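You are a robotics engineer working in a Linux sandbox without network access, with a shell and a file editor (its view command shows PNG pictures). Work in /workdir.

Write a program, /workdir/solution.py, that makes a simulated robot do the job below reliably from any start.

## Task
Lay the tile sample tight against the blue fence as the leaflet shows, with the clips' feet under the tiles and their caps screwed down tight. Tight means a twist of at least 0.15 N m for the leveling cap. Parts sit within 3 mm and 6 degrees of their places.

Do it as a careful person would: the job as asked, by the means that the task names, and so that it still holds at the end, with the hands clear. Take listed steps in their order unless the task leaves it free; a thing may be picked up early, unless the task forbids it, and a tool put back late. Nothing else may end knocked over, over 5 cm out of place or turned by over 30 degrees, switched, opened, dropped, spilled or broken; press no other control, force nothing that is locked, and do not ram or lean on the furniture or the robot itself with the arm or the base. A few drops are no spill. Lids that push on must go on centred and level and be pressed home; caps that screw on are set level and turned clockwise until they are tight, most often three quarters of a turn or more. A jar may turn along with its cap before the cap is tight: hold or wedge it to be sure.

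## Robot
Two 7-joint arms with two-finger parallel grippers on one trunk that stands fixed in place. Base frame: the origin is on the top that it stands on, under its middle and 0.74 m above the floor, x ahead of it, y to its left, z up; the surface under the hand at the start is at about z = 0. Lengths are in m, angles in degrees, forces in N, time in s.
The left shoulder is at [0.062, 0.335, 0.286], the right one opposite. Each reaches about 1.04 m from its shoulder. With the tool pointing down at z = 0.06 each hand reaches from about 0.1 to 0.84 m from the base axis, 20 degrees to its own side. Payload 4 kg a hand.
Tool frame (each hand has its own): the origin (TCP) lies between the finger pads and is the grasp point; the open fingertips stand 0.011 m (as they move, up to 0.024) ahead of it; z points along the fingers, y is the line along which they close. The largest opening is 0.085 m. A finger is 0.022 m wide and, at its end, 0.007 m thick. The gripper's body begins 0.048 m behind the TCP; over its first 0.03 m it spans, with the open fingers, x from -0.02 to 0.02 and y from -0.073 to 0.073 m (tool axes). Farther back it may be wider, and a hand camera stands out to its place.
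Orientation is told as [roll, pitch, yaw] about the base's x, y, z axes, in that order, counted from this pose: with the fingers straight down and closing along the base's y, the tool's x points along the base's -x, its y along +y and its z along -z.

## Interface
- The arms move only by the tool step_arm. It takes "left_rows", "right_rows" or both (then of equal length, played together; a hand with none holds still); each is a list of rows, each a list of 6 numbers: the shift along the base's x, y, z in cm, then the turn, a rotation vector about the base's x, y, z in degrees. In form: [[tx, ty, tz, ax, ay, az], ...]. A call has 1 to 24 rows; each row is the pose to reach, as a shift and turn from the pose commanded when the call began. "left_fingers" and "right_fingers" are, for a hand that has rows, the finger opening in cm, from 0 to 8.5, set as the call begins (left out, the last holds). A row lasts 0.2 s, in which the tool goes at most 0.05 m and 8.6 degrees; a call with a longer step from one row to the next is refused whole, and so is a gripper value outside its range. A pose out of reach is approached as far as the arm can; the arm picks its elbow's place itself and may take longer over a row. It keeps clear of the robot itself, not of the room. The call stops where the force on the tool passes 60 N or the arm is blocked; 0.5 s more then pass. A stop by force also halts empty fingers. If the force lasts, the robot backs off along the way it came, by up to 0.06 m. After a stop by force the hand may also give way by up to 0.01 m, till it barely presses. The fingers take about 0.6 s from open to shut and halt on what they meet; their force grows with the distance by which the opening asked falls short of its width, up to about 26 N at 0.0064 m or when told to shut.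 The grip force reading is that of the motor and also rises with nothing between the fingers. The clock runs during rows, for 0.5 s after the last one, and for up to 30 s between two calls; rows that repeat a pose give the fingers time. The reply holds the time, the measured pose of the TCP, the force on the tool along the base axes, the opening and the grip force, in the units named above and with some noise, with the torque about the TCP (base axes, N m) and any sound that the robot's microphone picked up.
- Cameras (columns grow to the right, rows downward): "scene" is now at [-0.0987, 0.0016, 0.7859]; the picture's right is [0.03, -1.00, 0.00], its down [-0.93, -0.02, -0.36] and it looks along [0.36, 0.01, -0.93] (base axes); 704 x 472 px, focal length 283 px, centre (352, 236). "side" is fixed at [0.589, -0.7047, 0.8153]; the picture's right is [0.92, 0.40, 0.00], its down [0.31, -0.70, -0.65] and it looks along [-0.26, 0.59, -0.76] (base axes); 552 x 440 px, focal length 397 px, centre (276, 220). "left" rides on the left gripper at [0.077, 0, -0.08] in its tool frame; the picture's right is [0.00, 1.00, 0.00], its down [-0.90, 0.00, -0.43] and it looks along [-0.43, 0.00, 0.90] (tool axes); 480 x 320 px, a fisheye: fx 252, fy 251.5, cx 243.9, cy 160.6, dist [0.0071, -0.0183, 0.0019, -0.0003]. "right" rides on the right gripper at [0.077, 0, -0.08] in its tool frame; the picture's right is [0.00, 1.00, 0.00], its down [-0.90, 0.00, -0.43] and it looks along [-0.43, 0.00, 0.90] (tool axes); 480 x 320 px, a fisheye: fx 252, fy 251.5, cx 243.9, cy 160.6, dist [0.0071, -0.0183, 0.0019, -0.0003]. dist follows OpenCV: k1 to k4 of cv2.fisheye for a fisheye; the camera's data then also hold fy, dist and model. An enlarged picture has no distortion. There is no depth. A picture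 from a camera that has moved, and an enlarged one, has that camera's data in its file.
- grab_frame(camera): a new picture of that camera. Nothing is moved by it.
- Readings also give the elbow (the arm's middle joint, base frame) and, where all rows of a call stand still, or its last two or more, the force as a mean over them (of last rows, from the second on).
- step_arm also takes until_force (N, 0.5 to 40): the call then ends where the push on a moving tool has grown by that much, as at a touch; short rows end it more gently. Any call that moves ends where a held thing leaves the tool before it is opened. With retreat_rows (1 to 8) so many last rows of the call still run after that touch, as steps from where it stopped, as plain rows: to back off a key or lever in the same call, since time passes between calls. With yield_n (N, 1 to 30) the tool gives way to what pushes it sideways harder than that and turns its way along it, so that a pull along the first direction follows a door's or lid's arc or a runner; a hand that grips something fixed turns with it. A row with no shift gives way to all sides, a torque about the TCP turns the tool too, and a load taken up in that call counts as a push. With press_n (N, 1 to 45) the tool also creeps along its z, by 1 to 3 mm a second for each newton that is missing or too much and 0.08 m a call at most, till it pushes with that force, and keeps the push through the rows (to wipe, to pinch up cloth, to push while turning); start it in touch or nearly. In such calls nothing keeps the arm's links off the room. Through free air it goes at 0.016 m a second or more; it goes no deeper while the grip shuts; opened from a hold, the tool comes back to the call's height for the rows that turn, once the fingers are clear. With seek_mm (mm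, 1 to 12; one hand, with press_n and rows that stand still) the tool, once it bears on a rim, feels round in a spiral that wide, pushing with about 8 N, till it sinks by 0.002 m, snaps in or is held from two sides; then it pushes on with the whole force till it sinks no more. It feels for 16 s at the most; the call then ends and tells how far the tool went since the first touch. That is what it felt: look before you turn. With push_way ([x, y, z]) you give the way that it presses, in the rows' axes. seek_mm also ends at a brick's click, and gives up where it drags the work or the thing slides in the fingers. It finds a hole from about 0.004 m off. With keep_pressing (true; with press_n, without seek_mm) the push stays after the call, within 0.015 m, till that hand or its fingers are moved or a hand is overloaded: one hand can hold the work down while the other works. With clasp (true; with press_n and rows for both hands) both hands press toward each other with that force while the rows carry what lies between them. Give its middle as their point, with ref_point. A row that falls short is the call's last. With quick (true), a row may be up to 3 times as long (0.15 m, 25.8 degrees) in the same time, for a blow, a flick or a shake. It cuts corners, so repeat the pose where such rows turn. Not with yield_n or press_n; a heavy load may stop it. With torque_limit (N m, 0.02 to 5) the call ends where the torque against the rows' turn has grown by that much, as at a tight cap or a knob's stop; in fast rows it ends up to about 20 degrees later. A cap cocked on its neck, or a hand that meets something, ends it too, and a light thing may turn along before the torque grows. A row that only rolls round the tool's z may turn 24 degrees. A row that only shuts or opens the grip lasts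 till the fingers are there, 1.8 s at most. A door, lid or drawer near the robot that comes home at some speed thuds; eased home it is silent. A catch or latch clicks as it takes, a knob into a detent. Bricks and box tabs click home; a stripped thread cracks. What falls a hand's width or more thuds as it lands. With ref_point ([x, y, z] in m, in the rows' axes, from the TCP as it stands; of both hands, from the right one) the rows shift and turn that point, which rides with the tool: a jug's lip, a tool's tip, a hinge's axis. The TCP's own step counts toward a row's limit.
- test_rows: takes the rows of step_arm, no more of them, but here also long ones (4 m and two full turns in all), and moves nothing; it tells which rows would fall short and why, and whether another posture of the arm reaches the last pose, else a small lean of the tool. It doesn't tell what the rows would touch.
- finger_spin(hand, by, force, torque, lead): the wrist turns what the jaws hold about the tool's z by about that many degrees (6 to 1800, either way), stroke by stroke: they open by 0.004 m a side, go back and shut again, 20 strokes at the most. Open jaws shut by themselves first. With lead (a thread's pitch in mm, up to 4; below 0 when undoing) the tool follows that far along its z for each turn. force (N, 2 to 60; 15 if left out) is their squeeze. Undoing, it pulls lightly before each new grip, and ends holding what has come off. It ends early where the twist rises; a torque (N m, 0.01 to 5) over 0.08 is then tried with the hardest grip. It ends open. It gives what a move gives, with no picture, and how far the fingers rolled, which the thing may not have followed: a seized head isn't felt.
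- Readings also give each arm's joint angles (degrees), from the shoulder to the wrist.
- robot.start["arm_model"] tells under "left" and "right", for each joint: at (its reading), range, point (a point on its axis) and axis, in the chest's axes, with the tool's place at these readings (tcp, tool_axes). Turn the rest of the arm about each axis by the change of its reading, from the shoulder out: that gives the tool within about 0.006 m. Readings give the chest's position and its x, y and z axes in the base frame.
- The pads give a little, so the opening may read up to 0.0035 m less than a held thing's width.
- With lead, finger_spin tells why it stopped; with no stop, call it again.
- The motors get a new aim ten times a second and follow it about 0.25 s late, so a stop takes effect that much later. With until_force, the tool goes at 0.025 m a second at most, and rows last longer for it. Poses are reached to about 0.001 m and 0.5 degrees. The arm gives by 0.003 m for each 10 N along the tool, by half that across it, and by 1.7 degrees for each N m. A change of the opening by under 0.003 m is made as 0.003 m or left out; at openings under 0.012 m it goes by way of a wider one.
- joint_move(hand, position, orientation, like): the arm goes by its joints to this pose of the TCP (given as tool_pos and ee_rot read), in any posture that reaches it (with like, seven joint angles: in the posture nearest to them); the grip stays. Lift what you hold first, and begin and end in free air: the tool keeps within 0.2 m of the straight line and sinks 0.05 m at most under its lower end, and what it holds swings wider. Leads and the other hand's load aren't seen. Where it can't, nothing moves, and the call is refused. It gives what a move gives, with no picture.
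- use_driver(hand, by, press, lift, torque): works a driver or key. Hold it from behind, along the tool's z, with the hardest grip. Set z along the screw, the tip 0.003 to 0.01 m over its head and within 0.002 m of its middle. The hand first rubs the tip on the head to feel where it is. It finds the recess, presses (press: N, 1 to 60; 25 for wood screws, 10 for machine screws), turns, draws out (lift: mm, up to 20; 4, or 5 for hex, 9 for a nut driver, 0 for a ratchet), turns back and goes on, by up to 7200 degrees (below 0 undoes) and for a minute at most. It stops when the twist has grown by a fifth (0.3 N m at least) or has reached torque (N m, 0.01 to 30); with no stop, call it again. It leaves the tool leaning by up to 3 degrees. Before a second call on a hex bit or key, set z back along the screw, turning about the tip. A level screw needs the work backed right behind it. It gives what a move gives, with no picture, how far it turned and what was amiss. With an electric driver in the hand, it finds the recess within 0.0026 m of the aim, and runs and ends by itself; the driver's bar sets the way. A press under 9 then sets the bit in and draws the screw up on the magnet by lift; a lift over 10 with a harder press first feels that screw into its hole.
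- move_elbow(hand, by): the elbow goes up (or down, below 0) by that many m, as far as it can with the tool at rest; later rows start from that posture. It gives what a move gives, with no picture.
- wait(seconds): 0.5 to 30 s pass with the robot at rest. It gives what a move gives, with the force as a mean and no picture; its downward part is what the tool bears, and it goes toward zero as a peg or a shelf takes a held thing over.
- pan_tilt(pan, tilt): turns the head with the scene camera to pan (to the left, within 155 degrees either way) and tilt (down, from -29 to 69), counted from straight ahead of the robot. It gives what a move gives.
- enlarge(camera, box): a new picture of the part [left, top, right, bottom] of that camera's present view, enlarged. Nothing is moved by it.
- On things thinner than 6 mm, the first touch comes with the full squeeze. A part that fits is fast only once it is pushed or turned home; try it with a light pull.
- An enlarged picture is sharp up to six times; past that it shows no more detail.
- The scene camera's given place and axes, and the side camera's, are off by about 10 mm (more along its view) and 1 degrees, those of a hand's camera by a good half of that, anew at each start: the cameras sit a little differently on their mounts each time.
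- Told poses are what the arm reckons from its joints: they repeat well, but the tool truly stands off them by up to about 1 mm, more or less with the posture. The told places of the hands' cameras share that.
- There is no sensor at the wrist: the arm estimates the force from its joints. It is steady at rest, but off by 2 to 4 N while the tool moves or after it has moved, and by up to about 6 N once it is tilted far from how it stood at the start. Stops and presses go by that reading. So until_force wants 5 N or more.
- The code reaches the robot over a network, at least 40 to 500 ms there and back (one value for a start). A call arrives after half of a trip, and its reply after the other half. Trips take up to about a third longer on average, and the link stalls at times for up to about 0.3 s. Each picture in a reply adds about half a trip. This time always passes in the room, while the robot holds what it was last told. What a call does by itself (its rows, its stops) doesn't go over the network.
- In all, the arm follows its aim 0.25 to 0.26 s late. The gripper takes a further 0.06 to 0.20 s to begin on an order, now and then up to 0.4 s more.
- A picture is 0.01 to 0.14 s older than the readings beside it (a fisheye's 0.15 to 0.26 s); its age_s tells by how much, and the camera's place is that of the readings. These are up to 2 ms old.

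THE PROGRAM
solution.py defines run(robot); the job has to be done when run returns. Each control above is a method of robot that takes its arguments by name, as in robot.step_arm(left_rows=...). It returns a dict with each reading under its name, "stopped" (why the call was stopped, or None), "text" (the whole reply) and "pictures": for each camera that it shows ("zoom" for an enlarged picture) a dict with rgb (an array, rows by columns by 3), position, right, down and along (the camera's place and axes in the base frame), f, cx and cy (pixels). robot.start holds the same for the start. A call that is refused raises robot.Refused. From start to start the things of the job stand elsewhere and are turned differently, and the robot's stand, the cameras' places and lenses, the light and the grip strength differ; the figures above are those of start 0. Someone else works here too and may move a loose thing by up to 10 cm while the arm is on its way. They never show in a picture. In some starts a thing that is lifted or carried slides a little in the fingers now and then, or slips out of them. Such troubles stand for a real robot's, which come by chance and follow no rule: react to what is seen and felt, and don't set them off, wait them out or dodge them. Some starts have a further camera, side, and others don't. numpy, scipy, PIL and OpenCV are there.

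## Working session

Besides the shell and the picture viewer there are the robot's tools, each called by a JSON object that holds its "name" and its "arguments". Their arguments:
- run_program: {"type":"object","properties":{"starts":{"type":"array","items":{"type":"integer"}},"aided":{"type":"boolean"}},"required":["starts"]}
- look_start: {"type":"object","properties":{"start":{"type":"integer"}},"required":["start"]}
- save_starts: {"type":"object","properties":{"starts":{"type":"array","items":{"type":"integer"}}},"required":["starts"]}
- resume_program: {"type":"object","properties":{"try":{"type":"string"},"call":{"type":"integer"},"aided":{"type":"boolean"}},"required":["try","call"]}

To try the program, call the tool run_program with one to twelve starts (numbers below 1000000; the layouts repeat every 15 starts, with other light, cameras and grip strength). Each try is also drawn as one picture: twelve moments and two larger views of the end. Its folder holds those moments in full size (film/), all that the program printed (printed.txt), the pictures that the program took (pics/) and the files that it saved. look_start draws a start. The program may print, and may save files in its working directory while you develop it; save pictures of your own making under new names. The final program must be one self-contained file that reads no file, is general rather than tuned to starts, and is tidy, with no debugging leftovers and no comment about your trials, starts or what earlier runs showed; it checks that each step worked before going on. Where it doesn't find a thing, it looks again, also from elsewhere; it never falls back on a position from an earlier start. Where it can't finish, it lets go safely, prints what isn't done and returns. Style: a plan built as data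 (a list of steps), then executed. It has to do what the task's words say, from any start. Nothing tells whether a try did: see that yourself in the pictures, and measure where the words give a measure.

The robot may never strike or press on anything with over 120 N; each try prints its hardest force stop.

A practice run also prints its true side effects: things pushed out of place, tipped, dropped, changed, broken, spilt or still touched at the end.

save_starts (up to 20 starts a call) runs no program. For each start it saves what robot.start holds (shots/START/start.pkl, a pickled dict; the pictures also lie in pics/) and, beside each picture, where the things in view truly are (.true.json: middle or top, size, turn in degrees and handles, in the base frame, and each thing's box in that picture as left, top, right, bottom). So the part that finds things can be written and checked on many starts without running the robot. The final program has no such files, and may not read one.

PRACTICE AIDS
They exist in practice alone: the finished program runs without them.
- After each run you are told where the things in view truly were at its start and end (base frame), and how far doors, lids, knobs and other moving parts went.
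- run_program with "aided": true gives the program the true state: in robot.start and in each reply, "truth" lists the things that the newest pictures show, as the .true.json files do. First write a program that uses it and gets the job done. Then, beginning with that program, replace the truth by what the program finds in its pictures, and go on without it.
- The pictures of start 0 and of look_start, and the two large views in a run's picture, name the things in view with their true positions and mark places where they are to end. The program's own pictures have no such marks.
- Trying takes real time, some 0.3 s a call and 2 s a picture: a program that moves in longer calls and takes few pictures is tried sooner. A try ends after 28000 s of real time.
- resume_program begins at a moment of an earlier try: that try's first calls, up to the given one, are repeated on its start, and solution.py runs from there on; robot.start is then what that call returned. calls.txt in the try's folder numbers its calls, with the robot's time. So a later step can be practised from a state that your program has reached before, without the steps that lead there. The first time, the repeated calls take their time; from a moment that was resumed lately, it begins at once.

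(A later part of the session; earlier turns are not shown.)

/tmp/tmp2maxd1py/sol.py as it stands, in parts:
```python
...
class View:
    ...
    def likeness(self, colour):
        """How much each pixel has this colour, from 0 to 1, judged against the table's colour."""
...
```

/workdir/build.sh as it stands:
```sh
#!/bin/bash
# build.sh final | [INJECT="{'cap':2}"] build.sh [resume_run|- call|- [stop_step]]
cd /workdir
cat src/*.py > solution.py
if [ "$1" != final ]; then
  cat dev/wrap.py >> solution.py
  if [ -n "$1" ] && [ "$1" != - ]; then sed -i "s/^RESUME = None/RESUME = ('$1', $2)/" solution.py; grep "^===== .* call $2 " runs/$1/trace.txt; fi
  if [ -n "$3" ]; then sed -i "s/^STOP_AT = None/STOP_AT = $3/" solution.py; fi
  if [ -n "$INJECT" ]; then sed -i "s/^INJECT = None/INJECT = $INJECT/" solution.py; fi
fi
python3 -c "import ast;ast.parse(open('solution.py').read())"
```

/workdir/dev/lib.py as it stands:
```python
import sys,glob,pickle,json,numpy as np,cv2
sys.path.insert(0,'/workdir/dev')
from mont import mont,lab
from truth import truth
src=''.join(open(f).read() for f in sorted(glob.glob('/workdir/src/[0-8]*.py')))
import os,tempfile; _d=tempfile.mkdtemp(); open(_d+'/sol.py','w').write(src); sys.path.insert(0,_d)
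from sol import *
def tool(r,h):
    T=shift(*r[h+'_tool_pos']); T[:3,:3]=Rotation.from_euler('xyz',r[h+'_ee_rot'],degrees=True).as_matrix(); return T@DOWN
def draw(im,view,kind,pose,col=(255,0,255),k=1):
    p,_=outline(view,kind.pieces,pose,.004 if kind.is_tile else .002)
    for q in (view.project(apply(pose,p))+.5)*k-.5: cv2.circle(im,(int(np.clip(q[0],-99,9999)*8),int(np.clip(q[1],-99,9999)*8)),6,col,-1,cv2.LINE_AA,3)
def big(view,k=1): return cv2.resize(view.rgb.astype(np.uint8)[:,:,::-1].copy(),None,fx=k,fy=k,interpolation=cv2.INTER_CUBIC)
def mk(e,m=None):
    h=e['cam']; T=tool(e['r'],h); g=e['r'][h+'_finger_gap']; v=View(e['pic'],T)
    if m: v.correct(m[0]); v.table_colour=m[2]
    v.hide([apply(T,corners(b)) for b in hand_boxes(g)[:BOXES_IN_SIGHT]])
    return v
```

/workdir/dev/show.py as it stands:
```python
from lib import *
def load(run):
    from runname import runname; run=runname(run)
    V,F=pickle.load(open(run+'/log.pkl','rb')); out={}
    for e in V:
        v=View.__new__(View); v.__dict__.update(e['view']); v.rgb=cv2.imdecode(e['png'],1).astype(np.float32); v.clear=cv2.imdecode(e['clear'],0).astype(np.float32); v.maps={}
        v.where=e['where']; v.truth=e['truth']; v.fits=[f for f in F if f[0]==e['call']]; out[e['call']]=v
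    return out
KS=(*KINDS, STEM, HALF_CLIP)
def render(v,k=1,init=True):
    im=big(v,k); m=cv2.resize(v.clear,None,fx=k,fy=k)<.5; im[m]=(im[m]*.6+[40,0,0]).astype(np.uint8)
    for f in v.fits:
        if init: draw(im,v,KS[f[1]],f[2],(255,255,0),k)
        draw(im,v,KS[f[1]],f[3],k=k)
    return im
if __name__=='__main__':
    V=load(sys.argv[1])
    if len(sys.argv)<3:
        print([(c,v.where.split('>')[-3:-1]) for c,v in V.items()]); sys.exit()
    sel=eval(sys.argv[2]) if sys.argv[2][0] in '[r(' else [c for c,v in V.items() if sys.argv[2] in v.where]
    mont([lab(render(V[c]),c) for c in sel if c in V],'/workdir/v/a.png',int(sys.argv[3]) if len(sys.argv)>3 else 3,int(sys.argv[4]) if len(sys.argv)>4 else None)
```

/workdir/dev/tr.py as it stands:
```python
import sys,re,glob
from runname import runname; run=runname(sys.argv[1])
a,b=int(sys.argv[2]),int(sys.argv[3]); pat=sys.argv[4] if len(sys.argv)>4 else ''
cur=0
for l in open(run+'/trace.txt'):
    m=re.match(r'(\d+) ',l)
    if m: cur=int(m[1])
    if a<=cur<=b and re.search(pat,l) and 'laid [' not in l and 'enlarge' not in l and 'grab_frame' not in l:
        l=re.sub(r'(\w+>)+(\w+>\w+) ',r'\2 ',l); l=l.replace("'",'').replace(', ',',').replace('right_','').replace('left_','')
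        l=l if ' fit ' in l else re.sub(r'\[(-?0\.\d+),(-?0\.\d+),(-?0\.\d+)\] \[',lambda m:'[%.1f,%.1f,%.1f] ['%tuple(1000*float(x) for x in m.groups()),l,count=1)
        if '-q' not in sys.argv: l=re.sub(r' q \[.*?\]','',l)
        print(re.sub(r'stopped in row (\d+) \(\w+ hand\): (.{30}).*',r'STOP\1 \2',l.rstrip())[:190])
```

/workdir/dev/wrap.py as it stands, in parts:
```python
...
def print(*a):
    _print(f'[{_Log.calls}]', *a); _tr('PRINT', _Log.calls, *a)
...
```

{"name": "run_program", "arguments": {"starts": [43,44,45,46,49], "aided": true}}

```text
start 43: the program ran to its end; ended at 1521 s after 900 calls; force stops 0; side effects: none; picture: runs/042_start43/film.png
truly, at the start (base frame, m): short green floor tile middle [0.46, 0.461, 0.005], turned -159.0 degrees; short green floor tile middle [0.549, 0.615, 0.005], turned 57.0 degrees; short green floor tile middle [0.593, 0.339, 0.005], turned -137.0 degrees; short green floor tile middle [0.685, 0.571, 0.005], turned 80.0 degrees; long cream floor tile middle [0.671, 0.304, 0.005], turned -133.0 degrees; leveling clip middle [0.158, -0.008, 0.023], turned 162.0 degrees; leveling clip middle [0.023, 0.168, 0.023], turned -65.0 degrees; leveling clip middle [0.135, -0.13, 0.023], turned 10.0 degrees; leveling clip middle [-0.066, -0.086, 0.023], turned 127.0 degrees; leveling cap middle [0.171, 0.107, 0.014], turned -27.0 degrees; leveling cap middle [0.257, 0.028, 0.014], turned -50.0 degrees; leveling cap middle [0.278, -0.108, 0.014], turned -16.0 degrees; leveling cap middle [0.181, -0.261, 0.014], turned -3.0 degrees; tile leaflet middle [0.575, -0.021, 0.133], turned -130.0 degrees
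truly, at the end (base frame, m): short green floor tile middle [0.39, 0.088, 0.02], turned -135.0 degrees; short green floor tile middle [0.403, 0.251, 0.02], turned -135.0 degrees; short green floor tile middle [0.314, 0.163, 0.02], turned -135.0 degrees; short green floor tile middle [0.478, 0.177, 0.02], turned 45.0 degrees; long cream floor tile middle [0.396, 0.17, 0.02], turned -135.0 degrees; leveling clip middle [0.459, 0.195, 0.036], turned -137.0 degrees; leveling clip middle [0.333, 0.144, 0.036], turned 42.0 degrees; leveling clip middle [0.371, 0.107, 0.036], turned 43.0 degrees; leveling clip middle [0.422, 0.233, 0.036], turned -136.0 degrees; leveling cap middle [0.422, 0.233, 0.039], turned -177.0 degrees; leveling cap middle [0.459, 0.195, 0.039], turned 99.0 degrees; leveling cap middle [0.371, 0.107, 0.039], turned 164.0 degrees; leveling cap middle [0.333, 0.144, 0.039], turned 116.0 degrees; shirt leaflet middle [0.609, -0.819, 0.133], turned 135.0 degrees
[331] Setback in "slide clip 2 under the cream tile": the clip's foot doesn't drop into its channel.
[658] twists [-0.01, 0.05, 0.03, 0.01, 0.01, 0.0, 0.02, 0.23, 0.31, 0.27]
[736] twists [0.01, 0.04, 0.02, -0.06, -0.24, 0.03, 0.01, 0.01, 0.02, 0.03, 0.01, 0.11, 0.19, 0.16, 0.12, 0.18, 0.26, 0.49]
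[805] twists [0.05, 0.01, 0.02, 0.01, 0.02, 0.03, 0.01, 0.0, 0.01, 0.01, 0.0, 0.05, 0.32, 0.38, 0.45]
[871] twists [0.11, -0.02, 0.02, 0.02, 0.01, 0.04, 0.02, 0.02, 0.17, 0.15, 0.28, 0.23, 0.33]
[900] The sample is laid and its caps are tight.
calls 900 sim 1521.2 real 1743 MB 230

start 44: the program ran to its end; ended at 1511 s after 779 calls; force stops 0; side effects: none; picture: runs/042_start44/film.png
truly, at the start (base frame, m): short green floor tile middle [0.091, 0.242, 0.005], turned -175.0 degrees; short green floor tile middle [0.127, 0.479, 0.005], turned 87.0 degrees; short green floor tile middle [0.281, 0.404, 0.005], turned -97.0 degrees; short green floor tile middle [0.302, 0.607, 0.005], turned -92.0 degrees; long cream floor tile middle [0.411, 0.475, 0.005], turned -89.0 degrees; leveling clip middle [0.253, -0.066, 0.023], turned 17.0 degrees; leveling clip middle [0.143, -0.058, 0.023], turned 140.0 degrees; leveling clip middle [0.24, -0.154, 0.023], turned -26.0 degrees; leveling clip middle [0.235, -0.346, 0.023], turned 7.0 degrees; leveling cap middle [0.327, -0.045, 0.014], turned -15.0 degrees; leveling cap middle [0.47, -0.138, 0.014], turned 92.0 degrees; leveling cap middle [0.341, -0.228, 0.014], turned 4.0 degrees; leveling cap middle [0.405, -0.306, 0.014], turned -114.0 degrees; tile leaflet middle [0.576, 0.184, 0.133], turned -94.0 degrees
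truly, at the end (base frame, m): short green floor tile middle [0.258, 0.088, 0.02], turned -90.0 degrees; short green floor tile middle [0.257, 0.213, 0.02], turned -90.0 degrees; short green floor tile middle [0.363, 0.088, 0.02], turned 90.0 degrees; short green floor tile middle [0.363, 0.213, 0.02], turned 90.0 degrees; long cream floor tile middle [0.31, 0.15, 0.02], turned -90.0 degrees; leveling clip middle [0.337, 0.213, 0.036], turned 88.0 degrees; leveling clip middle [0.337, 0.087, 0.036], turned -90.0 degrees; leveling clip middle [0.284, 0.213, 0.036], turned -93.0 degrees; leveling clip middle [0.284, 0.088, 0.036], turned 88.0 degrees; leveling cap middle [0.337, 0.213, 0.039], turned 163.0 degrees; leveling cap middle [0.337, 0.087, 0.039], turned -121.0 degrees; leveling cap middle [0.284, 0.088, 0.039], turned -150.0 degrees; leveling cap middle [0.284, 0.213, 0.039], turned 107.0 degrees
[579] twists [0.02, 0.01, 0.04, 0.03, 0.06, 0.16, 0.21, 0.32, 0.22, 0.07, 0.37, 0.3, 0.16]
[638] twists [0.15, 0.05, 0.08, 0.02, 0.02, 0.02, 0.05, 0.15, 0.12, 0.19, 0.16, 0.16, 0.37, 0.4]
[701] twists [0.03, 0.03, 0.01, 0.03, 0.04, -0.13, 0.21, 0.21, 0.26, 0.25, 0.23, 0.35]
[759] twists [0.04, 0.03, 0.02, 0.05, 0.03, 0.2, 0.16, 0.24, 0.21, 0.32]
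[779] The sample is laid and its caps are tight.
calls 779 sim 1510.7 real 1649 MB 226

start 45: the program ran to its end; ended at 1406 s after 815 calls; force stops 0; side effects: none; picture: runs/042_start45/film.png
truly, at the start (base frame, m): short green floor tile middle [0.076, 0.124, 0.005], turned -130.0 degrees; short green floor tile middle [0.235, 0.364, 0.005], turned -106.0 degrees; short green floor tile middle [0.362, 0.198, 0.005], turned -61.0 degrees; short green floor tile middle [0.378, 0.374, 0.005], turned -70.0 degrees; long cream floor tile middle [0.493, 0.304, 0.005], turned -97.0 degrees; leveling clip middle [0.07, -0.129, 0.023], turned 156.0 degrees; leveling clip middle [0.216, -0.241, 0.023], turned -148.0 degrees; leveling clip middle [0.333, -0.413, 0.023], turned -95.0 degrees; leveling clip middle [0.337, -0.501, 0.023], turned -113.0 degrees; leveling cap middle [0.331, -0.273, 0.014], turned -64.0 degrees; leveling cap middle [0.25, -0.322, 0.014], turned 96.0 degrees; leveling cap middle [0.358, -0.362, 0.014], turned -165.0 degrees; leveling cap middle [0.433, -0.493, 0.014], turned 101.0 degrees; tile leaflet middle [0.561, -0.084, 0.133], turned -86.0 degrees
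truly, at the end (base frame, m): short green floor tile middle [0.257, 0.013, 0.02], turned -90.0 degrees; short green floor tile middle [0.258, -0.112, 0.02], turned 90.0 degrees; short green floor tile middle [0.363, 0.013, 0.02], turned -90.0 degrees; short green floor tile middle [0.363, -0.112, 0.02], turned 90.0 degrees; long cream floor tile middle [0.31, -0.05, 0.02], turned 90.0 degrees; leveling clip middle [0.337, 0.013, 0.036], turned -92.0 degrees; leveling clip middle [0.284, 0.013, 0.036], turned -93.0 degrees; leveling clip middle [0.284, -0.113, 0.036], turned 88.0 degrees; leveling clip middle [0.337, -0.112, 0.036], turned -93.0 degrees; leveling cap middle [0.284, 0.013, 0.039], turned 125.0 degrees; leveling cap middle [0.284, -0.113, 0.039], turned 123.0 degrees; leveling cap middle [0.337, -0.112, 0.039], turned 37.0 degrees; leveling cap middle [0.337, 0.013, 0.039], turned -86.0 degrees
[67] Setback in "lay green tile 1 of the first row": the green tile is no longer where it was.
[590] twists [0.03, 0.03, 0.02, 0.02, 0.02, 0.03, -0.03, 0.21, 0.19, 0.13, 0.41, 0.34, 0.34]
[648] twists [0.02, 0.02, 0.02, 0.02, 0.02, 0.02, -0.04, -0.02, 0.01, 0.28, 0.21, 0.4]
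[715] twists [0.01, 0.01, 0.11, 0.01, 0.02, -0.12, 0.11, 0.1, 0.17, 0.29, 0.24, 0.28]
[785] twists [0.09, 0.03, 0.0, 0.1, 0.04, 0.01, 0.22, 0.14, 0.23, 0.11, 0.35, 0.39, 0.28]
[815] The sample is laid and its caps are tight.
calls 815 sim 1405.6 real 1600 MB 229

start 46: the program ran to its end; ended at 1440 s after 936 calls; force stops 0; side effects: none; picture: runs/042_start46/film.png
truly, at the start (base frame, m): short green floor tile middle [0.161, 0.368, 0.005], turned -107.0 degrees; short green floor tile middle [0.168, 0.567, 0.005], turned -8.0 degrees; short green floor tile middle [0.287, 0.42, 0.005], turned -143.0 degrees; short green floor tile middle [0.332, 0.593, 0.005], turned -83.0 degrees; long cream floor tile middle [0.417, 0.481, 0.005], turned -94.0 degrees; leveling clip middle [0.179, -0.042, 0.023], turned 144.0 degrees; leveling clip middle [0.079, -0.011, 0.023], turned -159.0 degrees; leveling clip middle [0.269, -0.192, 0.023], turned 0.0 degrees; leveling clip middle [0.151, -0.266, 0.023], turned -96.0 degrees; leveling cap middle [0.325, -0.054, 0.014], turned 151.0 degrees; leveling cap middle [0.256, -0.139, 0.014], turned 88.0 degrees; leveling cap middle [0.359, -0.209, 0.014], turned 51.0 degrees; leveling cap middle [0.433, -0.138, 0.014], turned 73.0 degrees; tile leaflet middle [0.588, 0.123, 0.133], turned -84.0 degrees
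truly, at the end (base frame, m): short green floor tile middle [0.258, 0.088, 0.02], turned 89.0 degrees; short green floor tile middle [0.258, 0.213, 0.02], turned -90.0 degrees; short green floor tile middle [0.363, 0.088, 0.02], turned 90.0 degrees; short green floor tile middle [0.363, 0.212, 0.02], turned -90.0 degrees; long cream floor tile middle [0.311, 0.15, 0.02], turned -90.0 degrees; leveling clip middle [0.337, 0.213, 0.036], turned 89.0 degrees; leveling clip middle [0.285, 0.087, 0.036], turned -92.0 degrees; leveling clip middle [0.337, 0.087, 0.036], turned 90.0 degrees; leveling clip middle [0.284, 0.213, 0.036], turned -93.0 degrees; leveling cap middle [0.337, 0.213, 0.039], turned -126.0 degrees; leveling cap middle [0.285, 0.087, 0.039], turned -82.0 degrees; leveling cap middle [0.284, 0.213, 0.039], turned -94.0 degrees; leveling cap middle [0.337, 0.087, 0.039], turned -116.0 degrees
[430] Setback in "put on cap 2 and run it down": the left arm fell short of its pose.
[623] Setback in "screw cap 1 tight": the left arm fell short of its pose.
[637] twists [-0.01, 0.16, 0.01, 0.16, 0.02, 0.03, 0.02, 0.02, 0.07, 0.2, 0.12, 0.14, 0.16, 0.23, 0.26, 0.16, 0.18, 0.34, 0.27]
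[651] twists [0.36, 0.42, 0.25]
[754] twists [0.03, 0.02, -0.11, -0.06, 0.01, 0.02, 0.02, -0.15, -0.04, 0.03, 0.04, -0.07, 0.04, 0.03, 0.26, 0.04, 0.34, 0.14, 0.4, 0.31, 0.26]
[834] twists [0.02, 0.12, 0.02, 0.02, 0.02, 0.02, 0.1, 0.01, 0.03, 0.12, 0.29, 0.22, 0.1, 0.43, 0.29, 0.46]
[903] twists [0.09, 0.02, 0.01, 0.02, 0.03, -0.01, 0.36, 0.23, 0.4]
[936] The sample is laid and its caps are tight.
calls 936 sim 1439.9 real 1720 MB 228

start 49: the program ran to its end; ended at 5804 s after 3441 calls; force stops 0; side effects: none; picture: runs/042_start49/film.png
truly, at the start (base frame, m): short green floor tile middle [0.184, 0.232, 0.005], turned 62.0 degrees; short green floor tile middle [0.205, 0.374, 0.005], turned 9.0 degrees; short green floor tile middle [0.346, 0.187, 0.005], turned -116.0 degrees; short green floor tile middle [0.349, 0.38, 0.005], turned -83.0 degrees; long cream floor tile middle [0.493, 0.334, 0.005], turned 78.0 degrees; leveling clip middle [0.275, -0.267, 0.023], turned 59.0 degrees; leveling clip middle [0.273, -0.364, 0.023], turned -101.0 degrees; leveling clip middle [0.172, -0.409, 0.023], turned -115.0 degrees; leveling clip middle [0.303, -0.487, 0.023], turned 123.0 degrees; leveling cap middle [0.361, -0.277, 0.014], turned -35.0 degrees; leveling cap middle [0.162, -0.276, 0.014], turned 1.0 degrees; leveling cap middle [0.477, -0.39, 0.014], turned -144.0 degrees; leveling cap middle [0.358, -0.388, 0.014], turned 29.0 degrees; tile leaflet middle [0.557, -0.097, 0.133], turned -102.0 degrees
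truly, at the end (base frame, m): short green floor tile middle [0.184, 0.232, 0.005], turned 62.0 degrees; short green floor tile middle [0.205, 0.374, 0.005], turned 9.0 degrees; short green floor tile middle [0.363, 0.013, 0.02], turned 90.0 degrees; short green floor tile middle [0.363, -0.112, 0.02], turned 90.0 degrees; long cream floor tile middle [0.493, 0.334, 0.005], turned 78.0 degrees; leveling clip middle [0.275, -0.267, 0.023], turned 59.0 degrees; leveling clip middle [0.273, -0.364, 0.023], turned -101.0 degrees; leveling clip middle [0.172, -0.409, 0.023], turned -115.0 degrees; leveling clip middle [0.303, -0.487, 0.023], turned 123.0 degrees; leveling cap middle [0.361, -0.277, 0.014], turned -35.0 degrees; leveling cap middle [0.162, -0.276, 0.014], turned 1.0 degrees; leveling cap middle [0.477, -0.39, 0.014], turned -144.0 degrees; leveling cap middle [0.4, -0.392, 0.014], turned -17.0 degrees
[580] Setback in "slide clip 1 under the first row": no clip stays in sight.
[986] Setback in "slide clip 1 under the first row": no clip stays in sight.
[1302] Setback in "slide clip 1 under the first row": no clip stays in sight.
[1735] Setback in "slide clip 1 under the first row": no clip stays in sight.
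[2151] Setback in "slide clip 1 under the first row": no clip stays in sight.
[2620] Setback in "slide clip 1 under the first row": no clip stays in sight.
[2853] Setback in "slide clip 1 under the first row": the right arm fell short of its pose.
[3180] Setback in "slide clip 1 under the first row": no clip stays in sight.
[3438] Setback in "slide clip 1 under the first row": no clip stays in sight.
[3438] Traceback (most recent call last):
  File "solution.py", line 2389, in work
    carry_out(job, step)
    ~~~~~~~~~^^^^^^^^^^^
  File "solution.py", line 2496, in carry_out
    try: return _carry0(job, step)
                ~~~~~~~^^^^^^^^^^^
  File "solution.py", line 2375, in carry_out
    step.action(job, *[step.place] * (step.place is not None))
    ~~~~~~~~~~~^^^^^^^^^^^^^^^^^^^^^^^^^^^^^^^^^^^^^^^^^^^^^^^
  File "solution.py", line 2156, in set_clip
    self.slide_clip(self.stand_clip(place), place)
                    ~~~~~~~~~~~~~~~^^^^^^^
  File "solution.py", line 2169, in stand_clip
    arm, landing = self.fetch(place)
                   ~~~~~~~~~~^^^^^^^
  File "solution.py", line 1922, in fetch
    grasp = self.approach(place)
  File "solution.py", line 1887, in approach
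    raise Setback(f"no {kind.name} stays in sight")
<run_path>.Setback: no clip stays in sight

The above exception was the direct cause of the following exception:

Traceback (most recent call last):
  File "solution.py", line 2415, in run
    work(job)
    ~~~~^^^^^
  File "solution.py", line 2395, in work
    raise Trouble("it went wrong too often") from setback
<run_path>.Trouble: it went wrong too often

[3438] Giving up: it went wrong too often.
[3438] Not done: slide clip 1 under the first row; slide clip 2 under the first row; lay the cream tile; slide clip 1 under the cream tile; slide clip 2 under the cream tile; lay green tile 1 of the last row; lay green tile 2 of the last row; put on cap 1 and run it down; put on cap 2 and run it down; put on cap 3 and run it down; put on cap 4 and run it down; screw cap 1 tight; screw cap 2 tight; screw cap 3 tight; screw cap 4 tight; check the sample and clear the hands.
calls 3441 sim 5803.6 real 5264 MB 781
```

```bash
cd /workdir; grep -E "^=====|boards" runs/042_start49/trace.txt | head -6 | cut -c1-500; python3 dev/tr.py 42.49 125 200 | cut -c1-170 | head -60; ./build.sh final; python3 - <<'E'
import sys; sys.path.insert(0,'dev')
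from show import *
import pickle
V,F=pickle.load(open('runs/042_start49/log.pkl','rb'))
pickle.dump((V[:90]+V[90::12],F),open('runs/042_start49/log.pkl.small','wb'))
import os; os.rename('runs/042_start49/log.pkl','runs/042_start49/log.big'); os.rename('runs/042_start49/log.pkl.small','runs/042_start49/log.pkl')
print([(e['call'],e['where'].split('>')[-3:-1]) for e in V[:60]])
E
```

```text
===== step 0 look over the table call 0 t 0 real 0
   boards [([0.3879, 0.075], np.float64(179.99), [0.0014, -0.0043, 0.0016], [0.8, 0.12, -0.21], [138.31640625, 124.8125, 92.9375]), ([0.3883, 0.0744], np.float64(179.94), [-0.0055, -0.0032, -0.0027], [-0.43, -0.63, 0.06], [107.6875, 76.2109375, 60.078125])]
===== step 1 lay green tile 1 of the first row call 64 t 109 real 100
===== step 2 lay green tile 2 of the first row call 96 t 164 real 146
===== step 3 slide clip 1 under the first row call 129 t 214 real 192
===== recover call 580 t 977 real 862
125 209s L shove>bear 2  [362.7,-189.5,42.8] [0.0,-0.3,90.1] F [0.2,0.3,-0.6] Tz -0.19 g 0.02
126 210s L glide>follow 4  [362.7,-189.3,96.2] [0.0,-0.2,90.0] F [0.0,0.4,-1.3] Tz -0.1 g 0.02
128 214s L travel>follow 14 {fingers: 7.0} [343.1,-113.3,100.4] [0.2,0.0,179.9] F [-0.2,-0.3,0.5] Tz 0.01 g 0.0705
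    fit green tile agree 1.00 sight 1.00 moved [0.4,0.4,0.0] [0.0,0.0,0.0] err [0.2,-0.1,0.5] yaw 0.0 tilt 0.0/0
===== step 3 slide clip 1 under the first row call 129 t 214 real 192
131 220s L park>follow 23  [396.1,613.0,339.8] [-0.2,-0.1,-50.1] F [-0.3,0.5,-0.6] Tz -0.06 g 0.0705
133 222s R travel>follow 9 {fingers: 3.4} [300.9,-485.5,106.8] [-0.1,0.3,33.2] F [-0.9,-1.1,0.8] Tz -0.01 g 0.0339
136 224s R travel>follow 5 {fingers: 7.0} [321.3,-453.0,190.2] [0.1,0.1,60.0] F [-0.9,-1.3,-1.5] Tz 0.14 g 0.0699
139 227s R travel>follow 4 {fingers: 7.0} [227.6,-438.1,164.6] [0.1,-0.4,40.0] F [-0.4,0.9,0.0] Tz 0.03 g 0.0699
142 234s R travel>follow 24 {fingers: 7.0} [258.3,-431.2,164.8] [-0.2,0.0,-155.4] F [-1.2,-1.2,-1.2] Tz -0.08 g 0.0699
143 237s R travel>follow 12 {fingers: 7.0} [272.4,-425.5,165.1] [0.1,-0.1,-80.3] F [-1.2,-1.4,-0.5] Tz -0.2 g 0.0699
146 239s R travel>follow 4 {fingers: 7.0} [185.5,-440.2,165.2] [-0.1,0.1,-79.7] F [-0.7,-0.3,0.3] Tz -0.03 g 0.0699
EXAMINED 147 clip [182.0,-418.0,20.0] [] [] truth ([0.172,-0.409,0.023],0)
149 243s R travel>follow 5 {fingers: 7.0} [299.8,-510.8,109.2] [0.0,0.0,-100.2] F [-0.5,-0.9,-0.7] Tz -0.05 g 0.0699
152 250s R travel>follow 24 {fingers: 7.0} [304.7,-498.9,110.2] [-0.1,0.2,100.0] F [-1.3,-0.1,-0.5] Tz -0.16 g 0.0699
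154 252s R route>mend_posture 0 {hand: right,by: 0.2} [304.4,-499.7,110.6] [-0.1,0.0,100.1] F [-1.3,-0.5,-0.6] Tz -0.03 g 0.0699
156 256s R travel>follow 13 {fingers: 7.0} [293.9,-491.3,109.7] [-0.2,-0.1,20.1] F [-0.4,-0.9,-0.6] Tz 0.0 g 0.0705
EXAMINED 157 clip [303.0,-489.0,20.0] [] [] truth ([0.303,-0.487,0.023],0)
158 260s R route>mend_posture 0 {hand: right,by: 0.2} [293.9,-491.5,109.4] [0.2,0.2,20.2] F [-1.2,-0.6,-0.9] Tz -0.09 g 0.0699
160 263s R travel>follow 13 {fingers: 7.0} [349.5,-369.9,110.2] [-0.1,-0.2,99.9] F [-0.4,-1.6,-0.1] Tz -0.01 g 0.0699
163 270s R travel>follow 24 {fingers: 7.0} [351.3,-380.7,110.7] [0.0,-0.2,-93.7] F [-0.8,-1.4,0.4] Tz 0.06 g 0.0699
164 271s R travel>follow 3 {fingers: 7.0} [351.3,-380.8,110.7] [0.1,-0.2,-80.2] F [-0.9,0.8,0.6] Tz 0.03 g 0.0699
167 275s R travel>follow 16 {fingers: 7.0} [365.0,-392.5,109.5] [-0.3,0.1,180.0] F [-1.2,0.4,-0.1] Tz 0.03 g 0.0699
    fit cap agree 0.50 sight 1.00 moved [0.0,-0.0,0.0] [0.0,0.0,-10.1] err [0.1,-0.7,-0.0] yaw 22.0 tilt 0.0/0
EXAMINED 168 cap [354.0,-392.0,20.0] [(ca,[0.358,-0.389,0.014])] [] truth ([0.358,-0.388,0.014],0)
170 280s R travel>follow 4 {fingers: 3.4} [288.6,-366.7,109.5] [0.1,-12.0,171.4] F [-1.2,0.7,-0.8] Tz -0.15 g 0.0339
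173 284s R travel>follow 15 {fingers: 7.0} [278.8,-327.1,189.9] [-0.2,-0.1,80.0] F [-0.1,-1.1,-0.4] Tz -0.03 g 0.0699
176 287s R travel>follow 3 {fingers: 7.0} [277.2,-255.2,164.6] [-0.1,0.1,80.1] F [-0.6,-0.2,-0.3] Tz -0.04 g 0.0699
179 294s R travel>follow 24 {fingers: 7.0} [279.1,-268.0,164.9] [0.2,-0.1,-120.1] F [-1.1,-0.5,0.2] Tz 0.1 g 0.0699
182 297s R travel>follow 13 {fingers: 7.0} [264.8,-269.8,165.0] [0.1,0.0,-40.1] F [-0.2,-0.5,-0.2] Tz 0.05 g 0.0699
EXAMINED 183 clip [273.0,-277.0,20.0] [] [] truth ([0.275,-0.267,0.023],0)
185 303s R travel>follow 10 {fingers: 7.0} [218.3,-436.9,165.0] [0.0,-0.1,-100.2] F [0.0,0.3,0.3] Tz -0.08 g 0.0699
188 309s R travel>follow 24 {fingers: 7.0} [227.2,-468.2,165.0] [0.0,0.1,95.4] F [-1.0,0.8,-0.1] Tz -0.15 g 0.0699
189 312s R travel>follow 12 {fingers: 7.0} [229.8,-483.3,164.7] [-0.2,0.0,20.2] F [-0.6,1.3,0.0] Tz -0.11 g 0.0699
192 314s R travel>follow 7 {fingers: 7.0} [169.6,-497.7,164.9] [0.3,0.0,-20.2] F [0.2,0.1,-0.5] Tz 0.13 g 0.0699
EXAMINED 193 clip [179.0,-408.0,20.0] [] [] truth ([0.172,-0.409,0.023],0)
195 320s R travel>follow 10 {fingers: 7.0} [288.4,-354.0,164.8] [0.2,0.2,40.2] F [-1.9,0.1,-0.3] Tz -0.07 g 0.0699
198 326s R travel>follow 24 {fingers: 7.0} [280.0,-359.8,165.2] [-0.2,-0.2,-153.4] F [-1.2,-0.1,-0.2] Tz 0.12 g 0.0699
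199 327s R travel>follow 3 {fingers: 7.0} [280.2,-360.9,165.0] [-0.2,-0.1,-140.1] F [-1.2,0.8,-1.1] Tz -0.09 g 0.0699
[(9, ['survey']), (10, ['survey']), (13, ['calibrate', 'picture']), (16, ['calibrate', 'picture']), (19, ['calibrate', 'picture']), (22, ['calibrate', 'picture']), (25, ['calibrate', 'picture']), (28, ['calibrate', 'picture']), (31, ['calibrate', 'picture']), (37, ['calibrate', 'picture']), (40, ['calibrate', 'picture']), (44, ['calibrate', 'picture']), (48, ['calibrate', 'picture']), (51, ['calibrate', 'picture']), (54, ['calibrate', 'picture']), (57, ['calibrate', 'picture']), (63, ['survey']), (64, ['survey']), (67, ['look', 'picture']), (69, ['close_view', 'picture']), (75, ['close_view', 'picture']), (96, ['inspect_tiles', 'picture']), (99, ['look', 'picture']), (101, ['close_view', 'picture']), (108, ['close_view', 'picture']), (129, ['inspect_tiles', 'picture']), (134, ['look', 'picture']), (137, ['take_stock', 'picture']), (140, ['study', 'picture']), (144, ['study', 'picture']), (147, ['study', 'picture']), (150, ['study', 'picture']), (153, ['study', 'picture']), (157, ['study', 'picture']), (161, ['study', 'picture']), (165, ['study', 'picture']), (168, ['study', 'picture']), (171, ['look', 'picture']), (174, ['take_stock', 'picture']), (177, ['study', 'picture']), (180, ['study', 'picture']), (183, ['study', 'picture']), (186, ['study', 'picture']), (190, ['study', 'picture']), (193, ['study', 'picture']), (196, ['study', 'picture']), (200, ['study', 'picture']), (203, ['study', 'picture']), (206, ['study', 'picture']), (209, ['study', 'picture']), (213, ['study', 'picture']), (216, ['look', 'picture']), (219, ['take_stock', 'picture']), (222, ['study', 'picture']), (225, ['study', 'picture']), (228, ['study', 'picture']), (231, ['study', 'picture']),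 (234, ['study', 'picture']), (238, ['study', 'picture']), (242, ['study', 'picture'])]
```

```bash
cd /workdir; python3 - <<'E'
import sys; sys.path.insert(0,'dev')
from show import *
V=load('42.49')
rows=[]
for c in (37,134,150,171):
    v=V[c]; g=lambda m:np.repeat(m[...,None],3,2)*255
    im=np.hstack([v.rgb,g(v.likeness('yellow')),g(v.likeness('red')),g(v.likeness('table'))]).astype(np.uint8)
    rows.append(cv2.resize(im,(1920,int(im.shape[0]*1920/im.shape[1]))))
    print(v.table_colour)
cv2.imwrite('v/a.png',np.vstack(rows)[...,::-1])
E
```

```text
[107.6875    76.21094   60.078125]
[107.6875    76.21094   60.078125]
[107.6875    76.21094   60.078125]
[107.6875    76.21094   60.078125]
```

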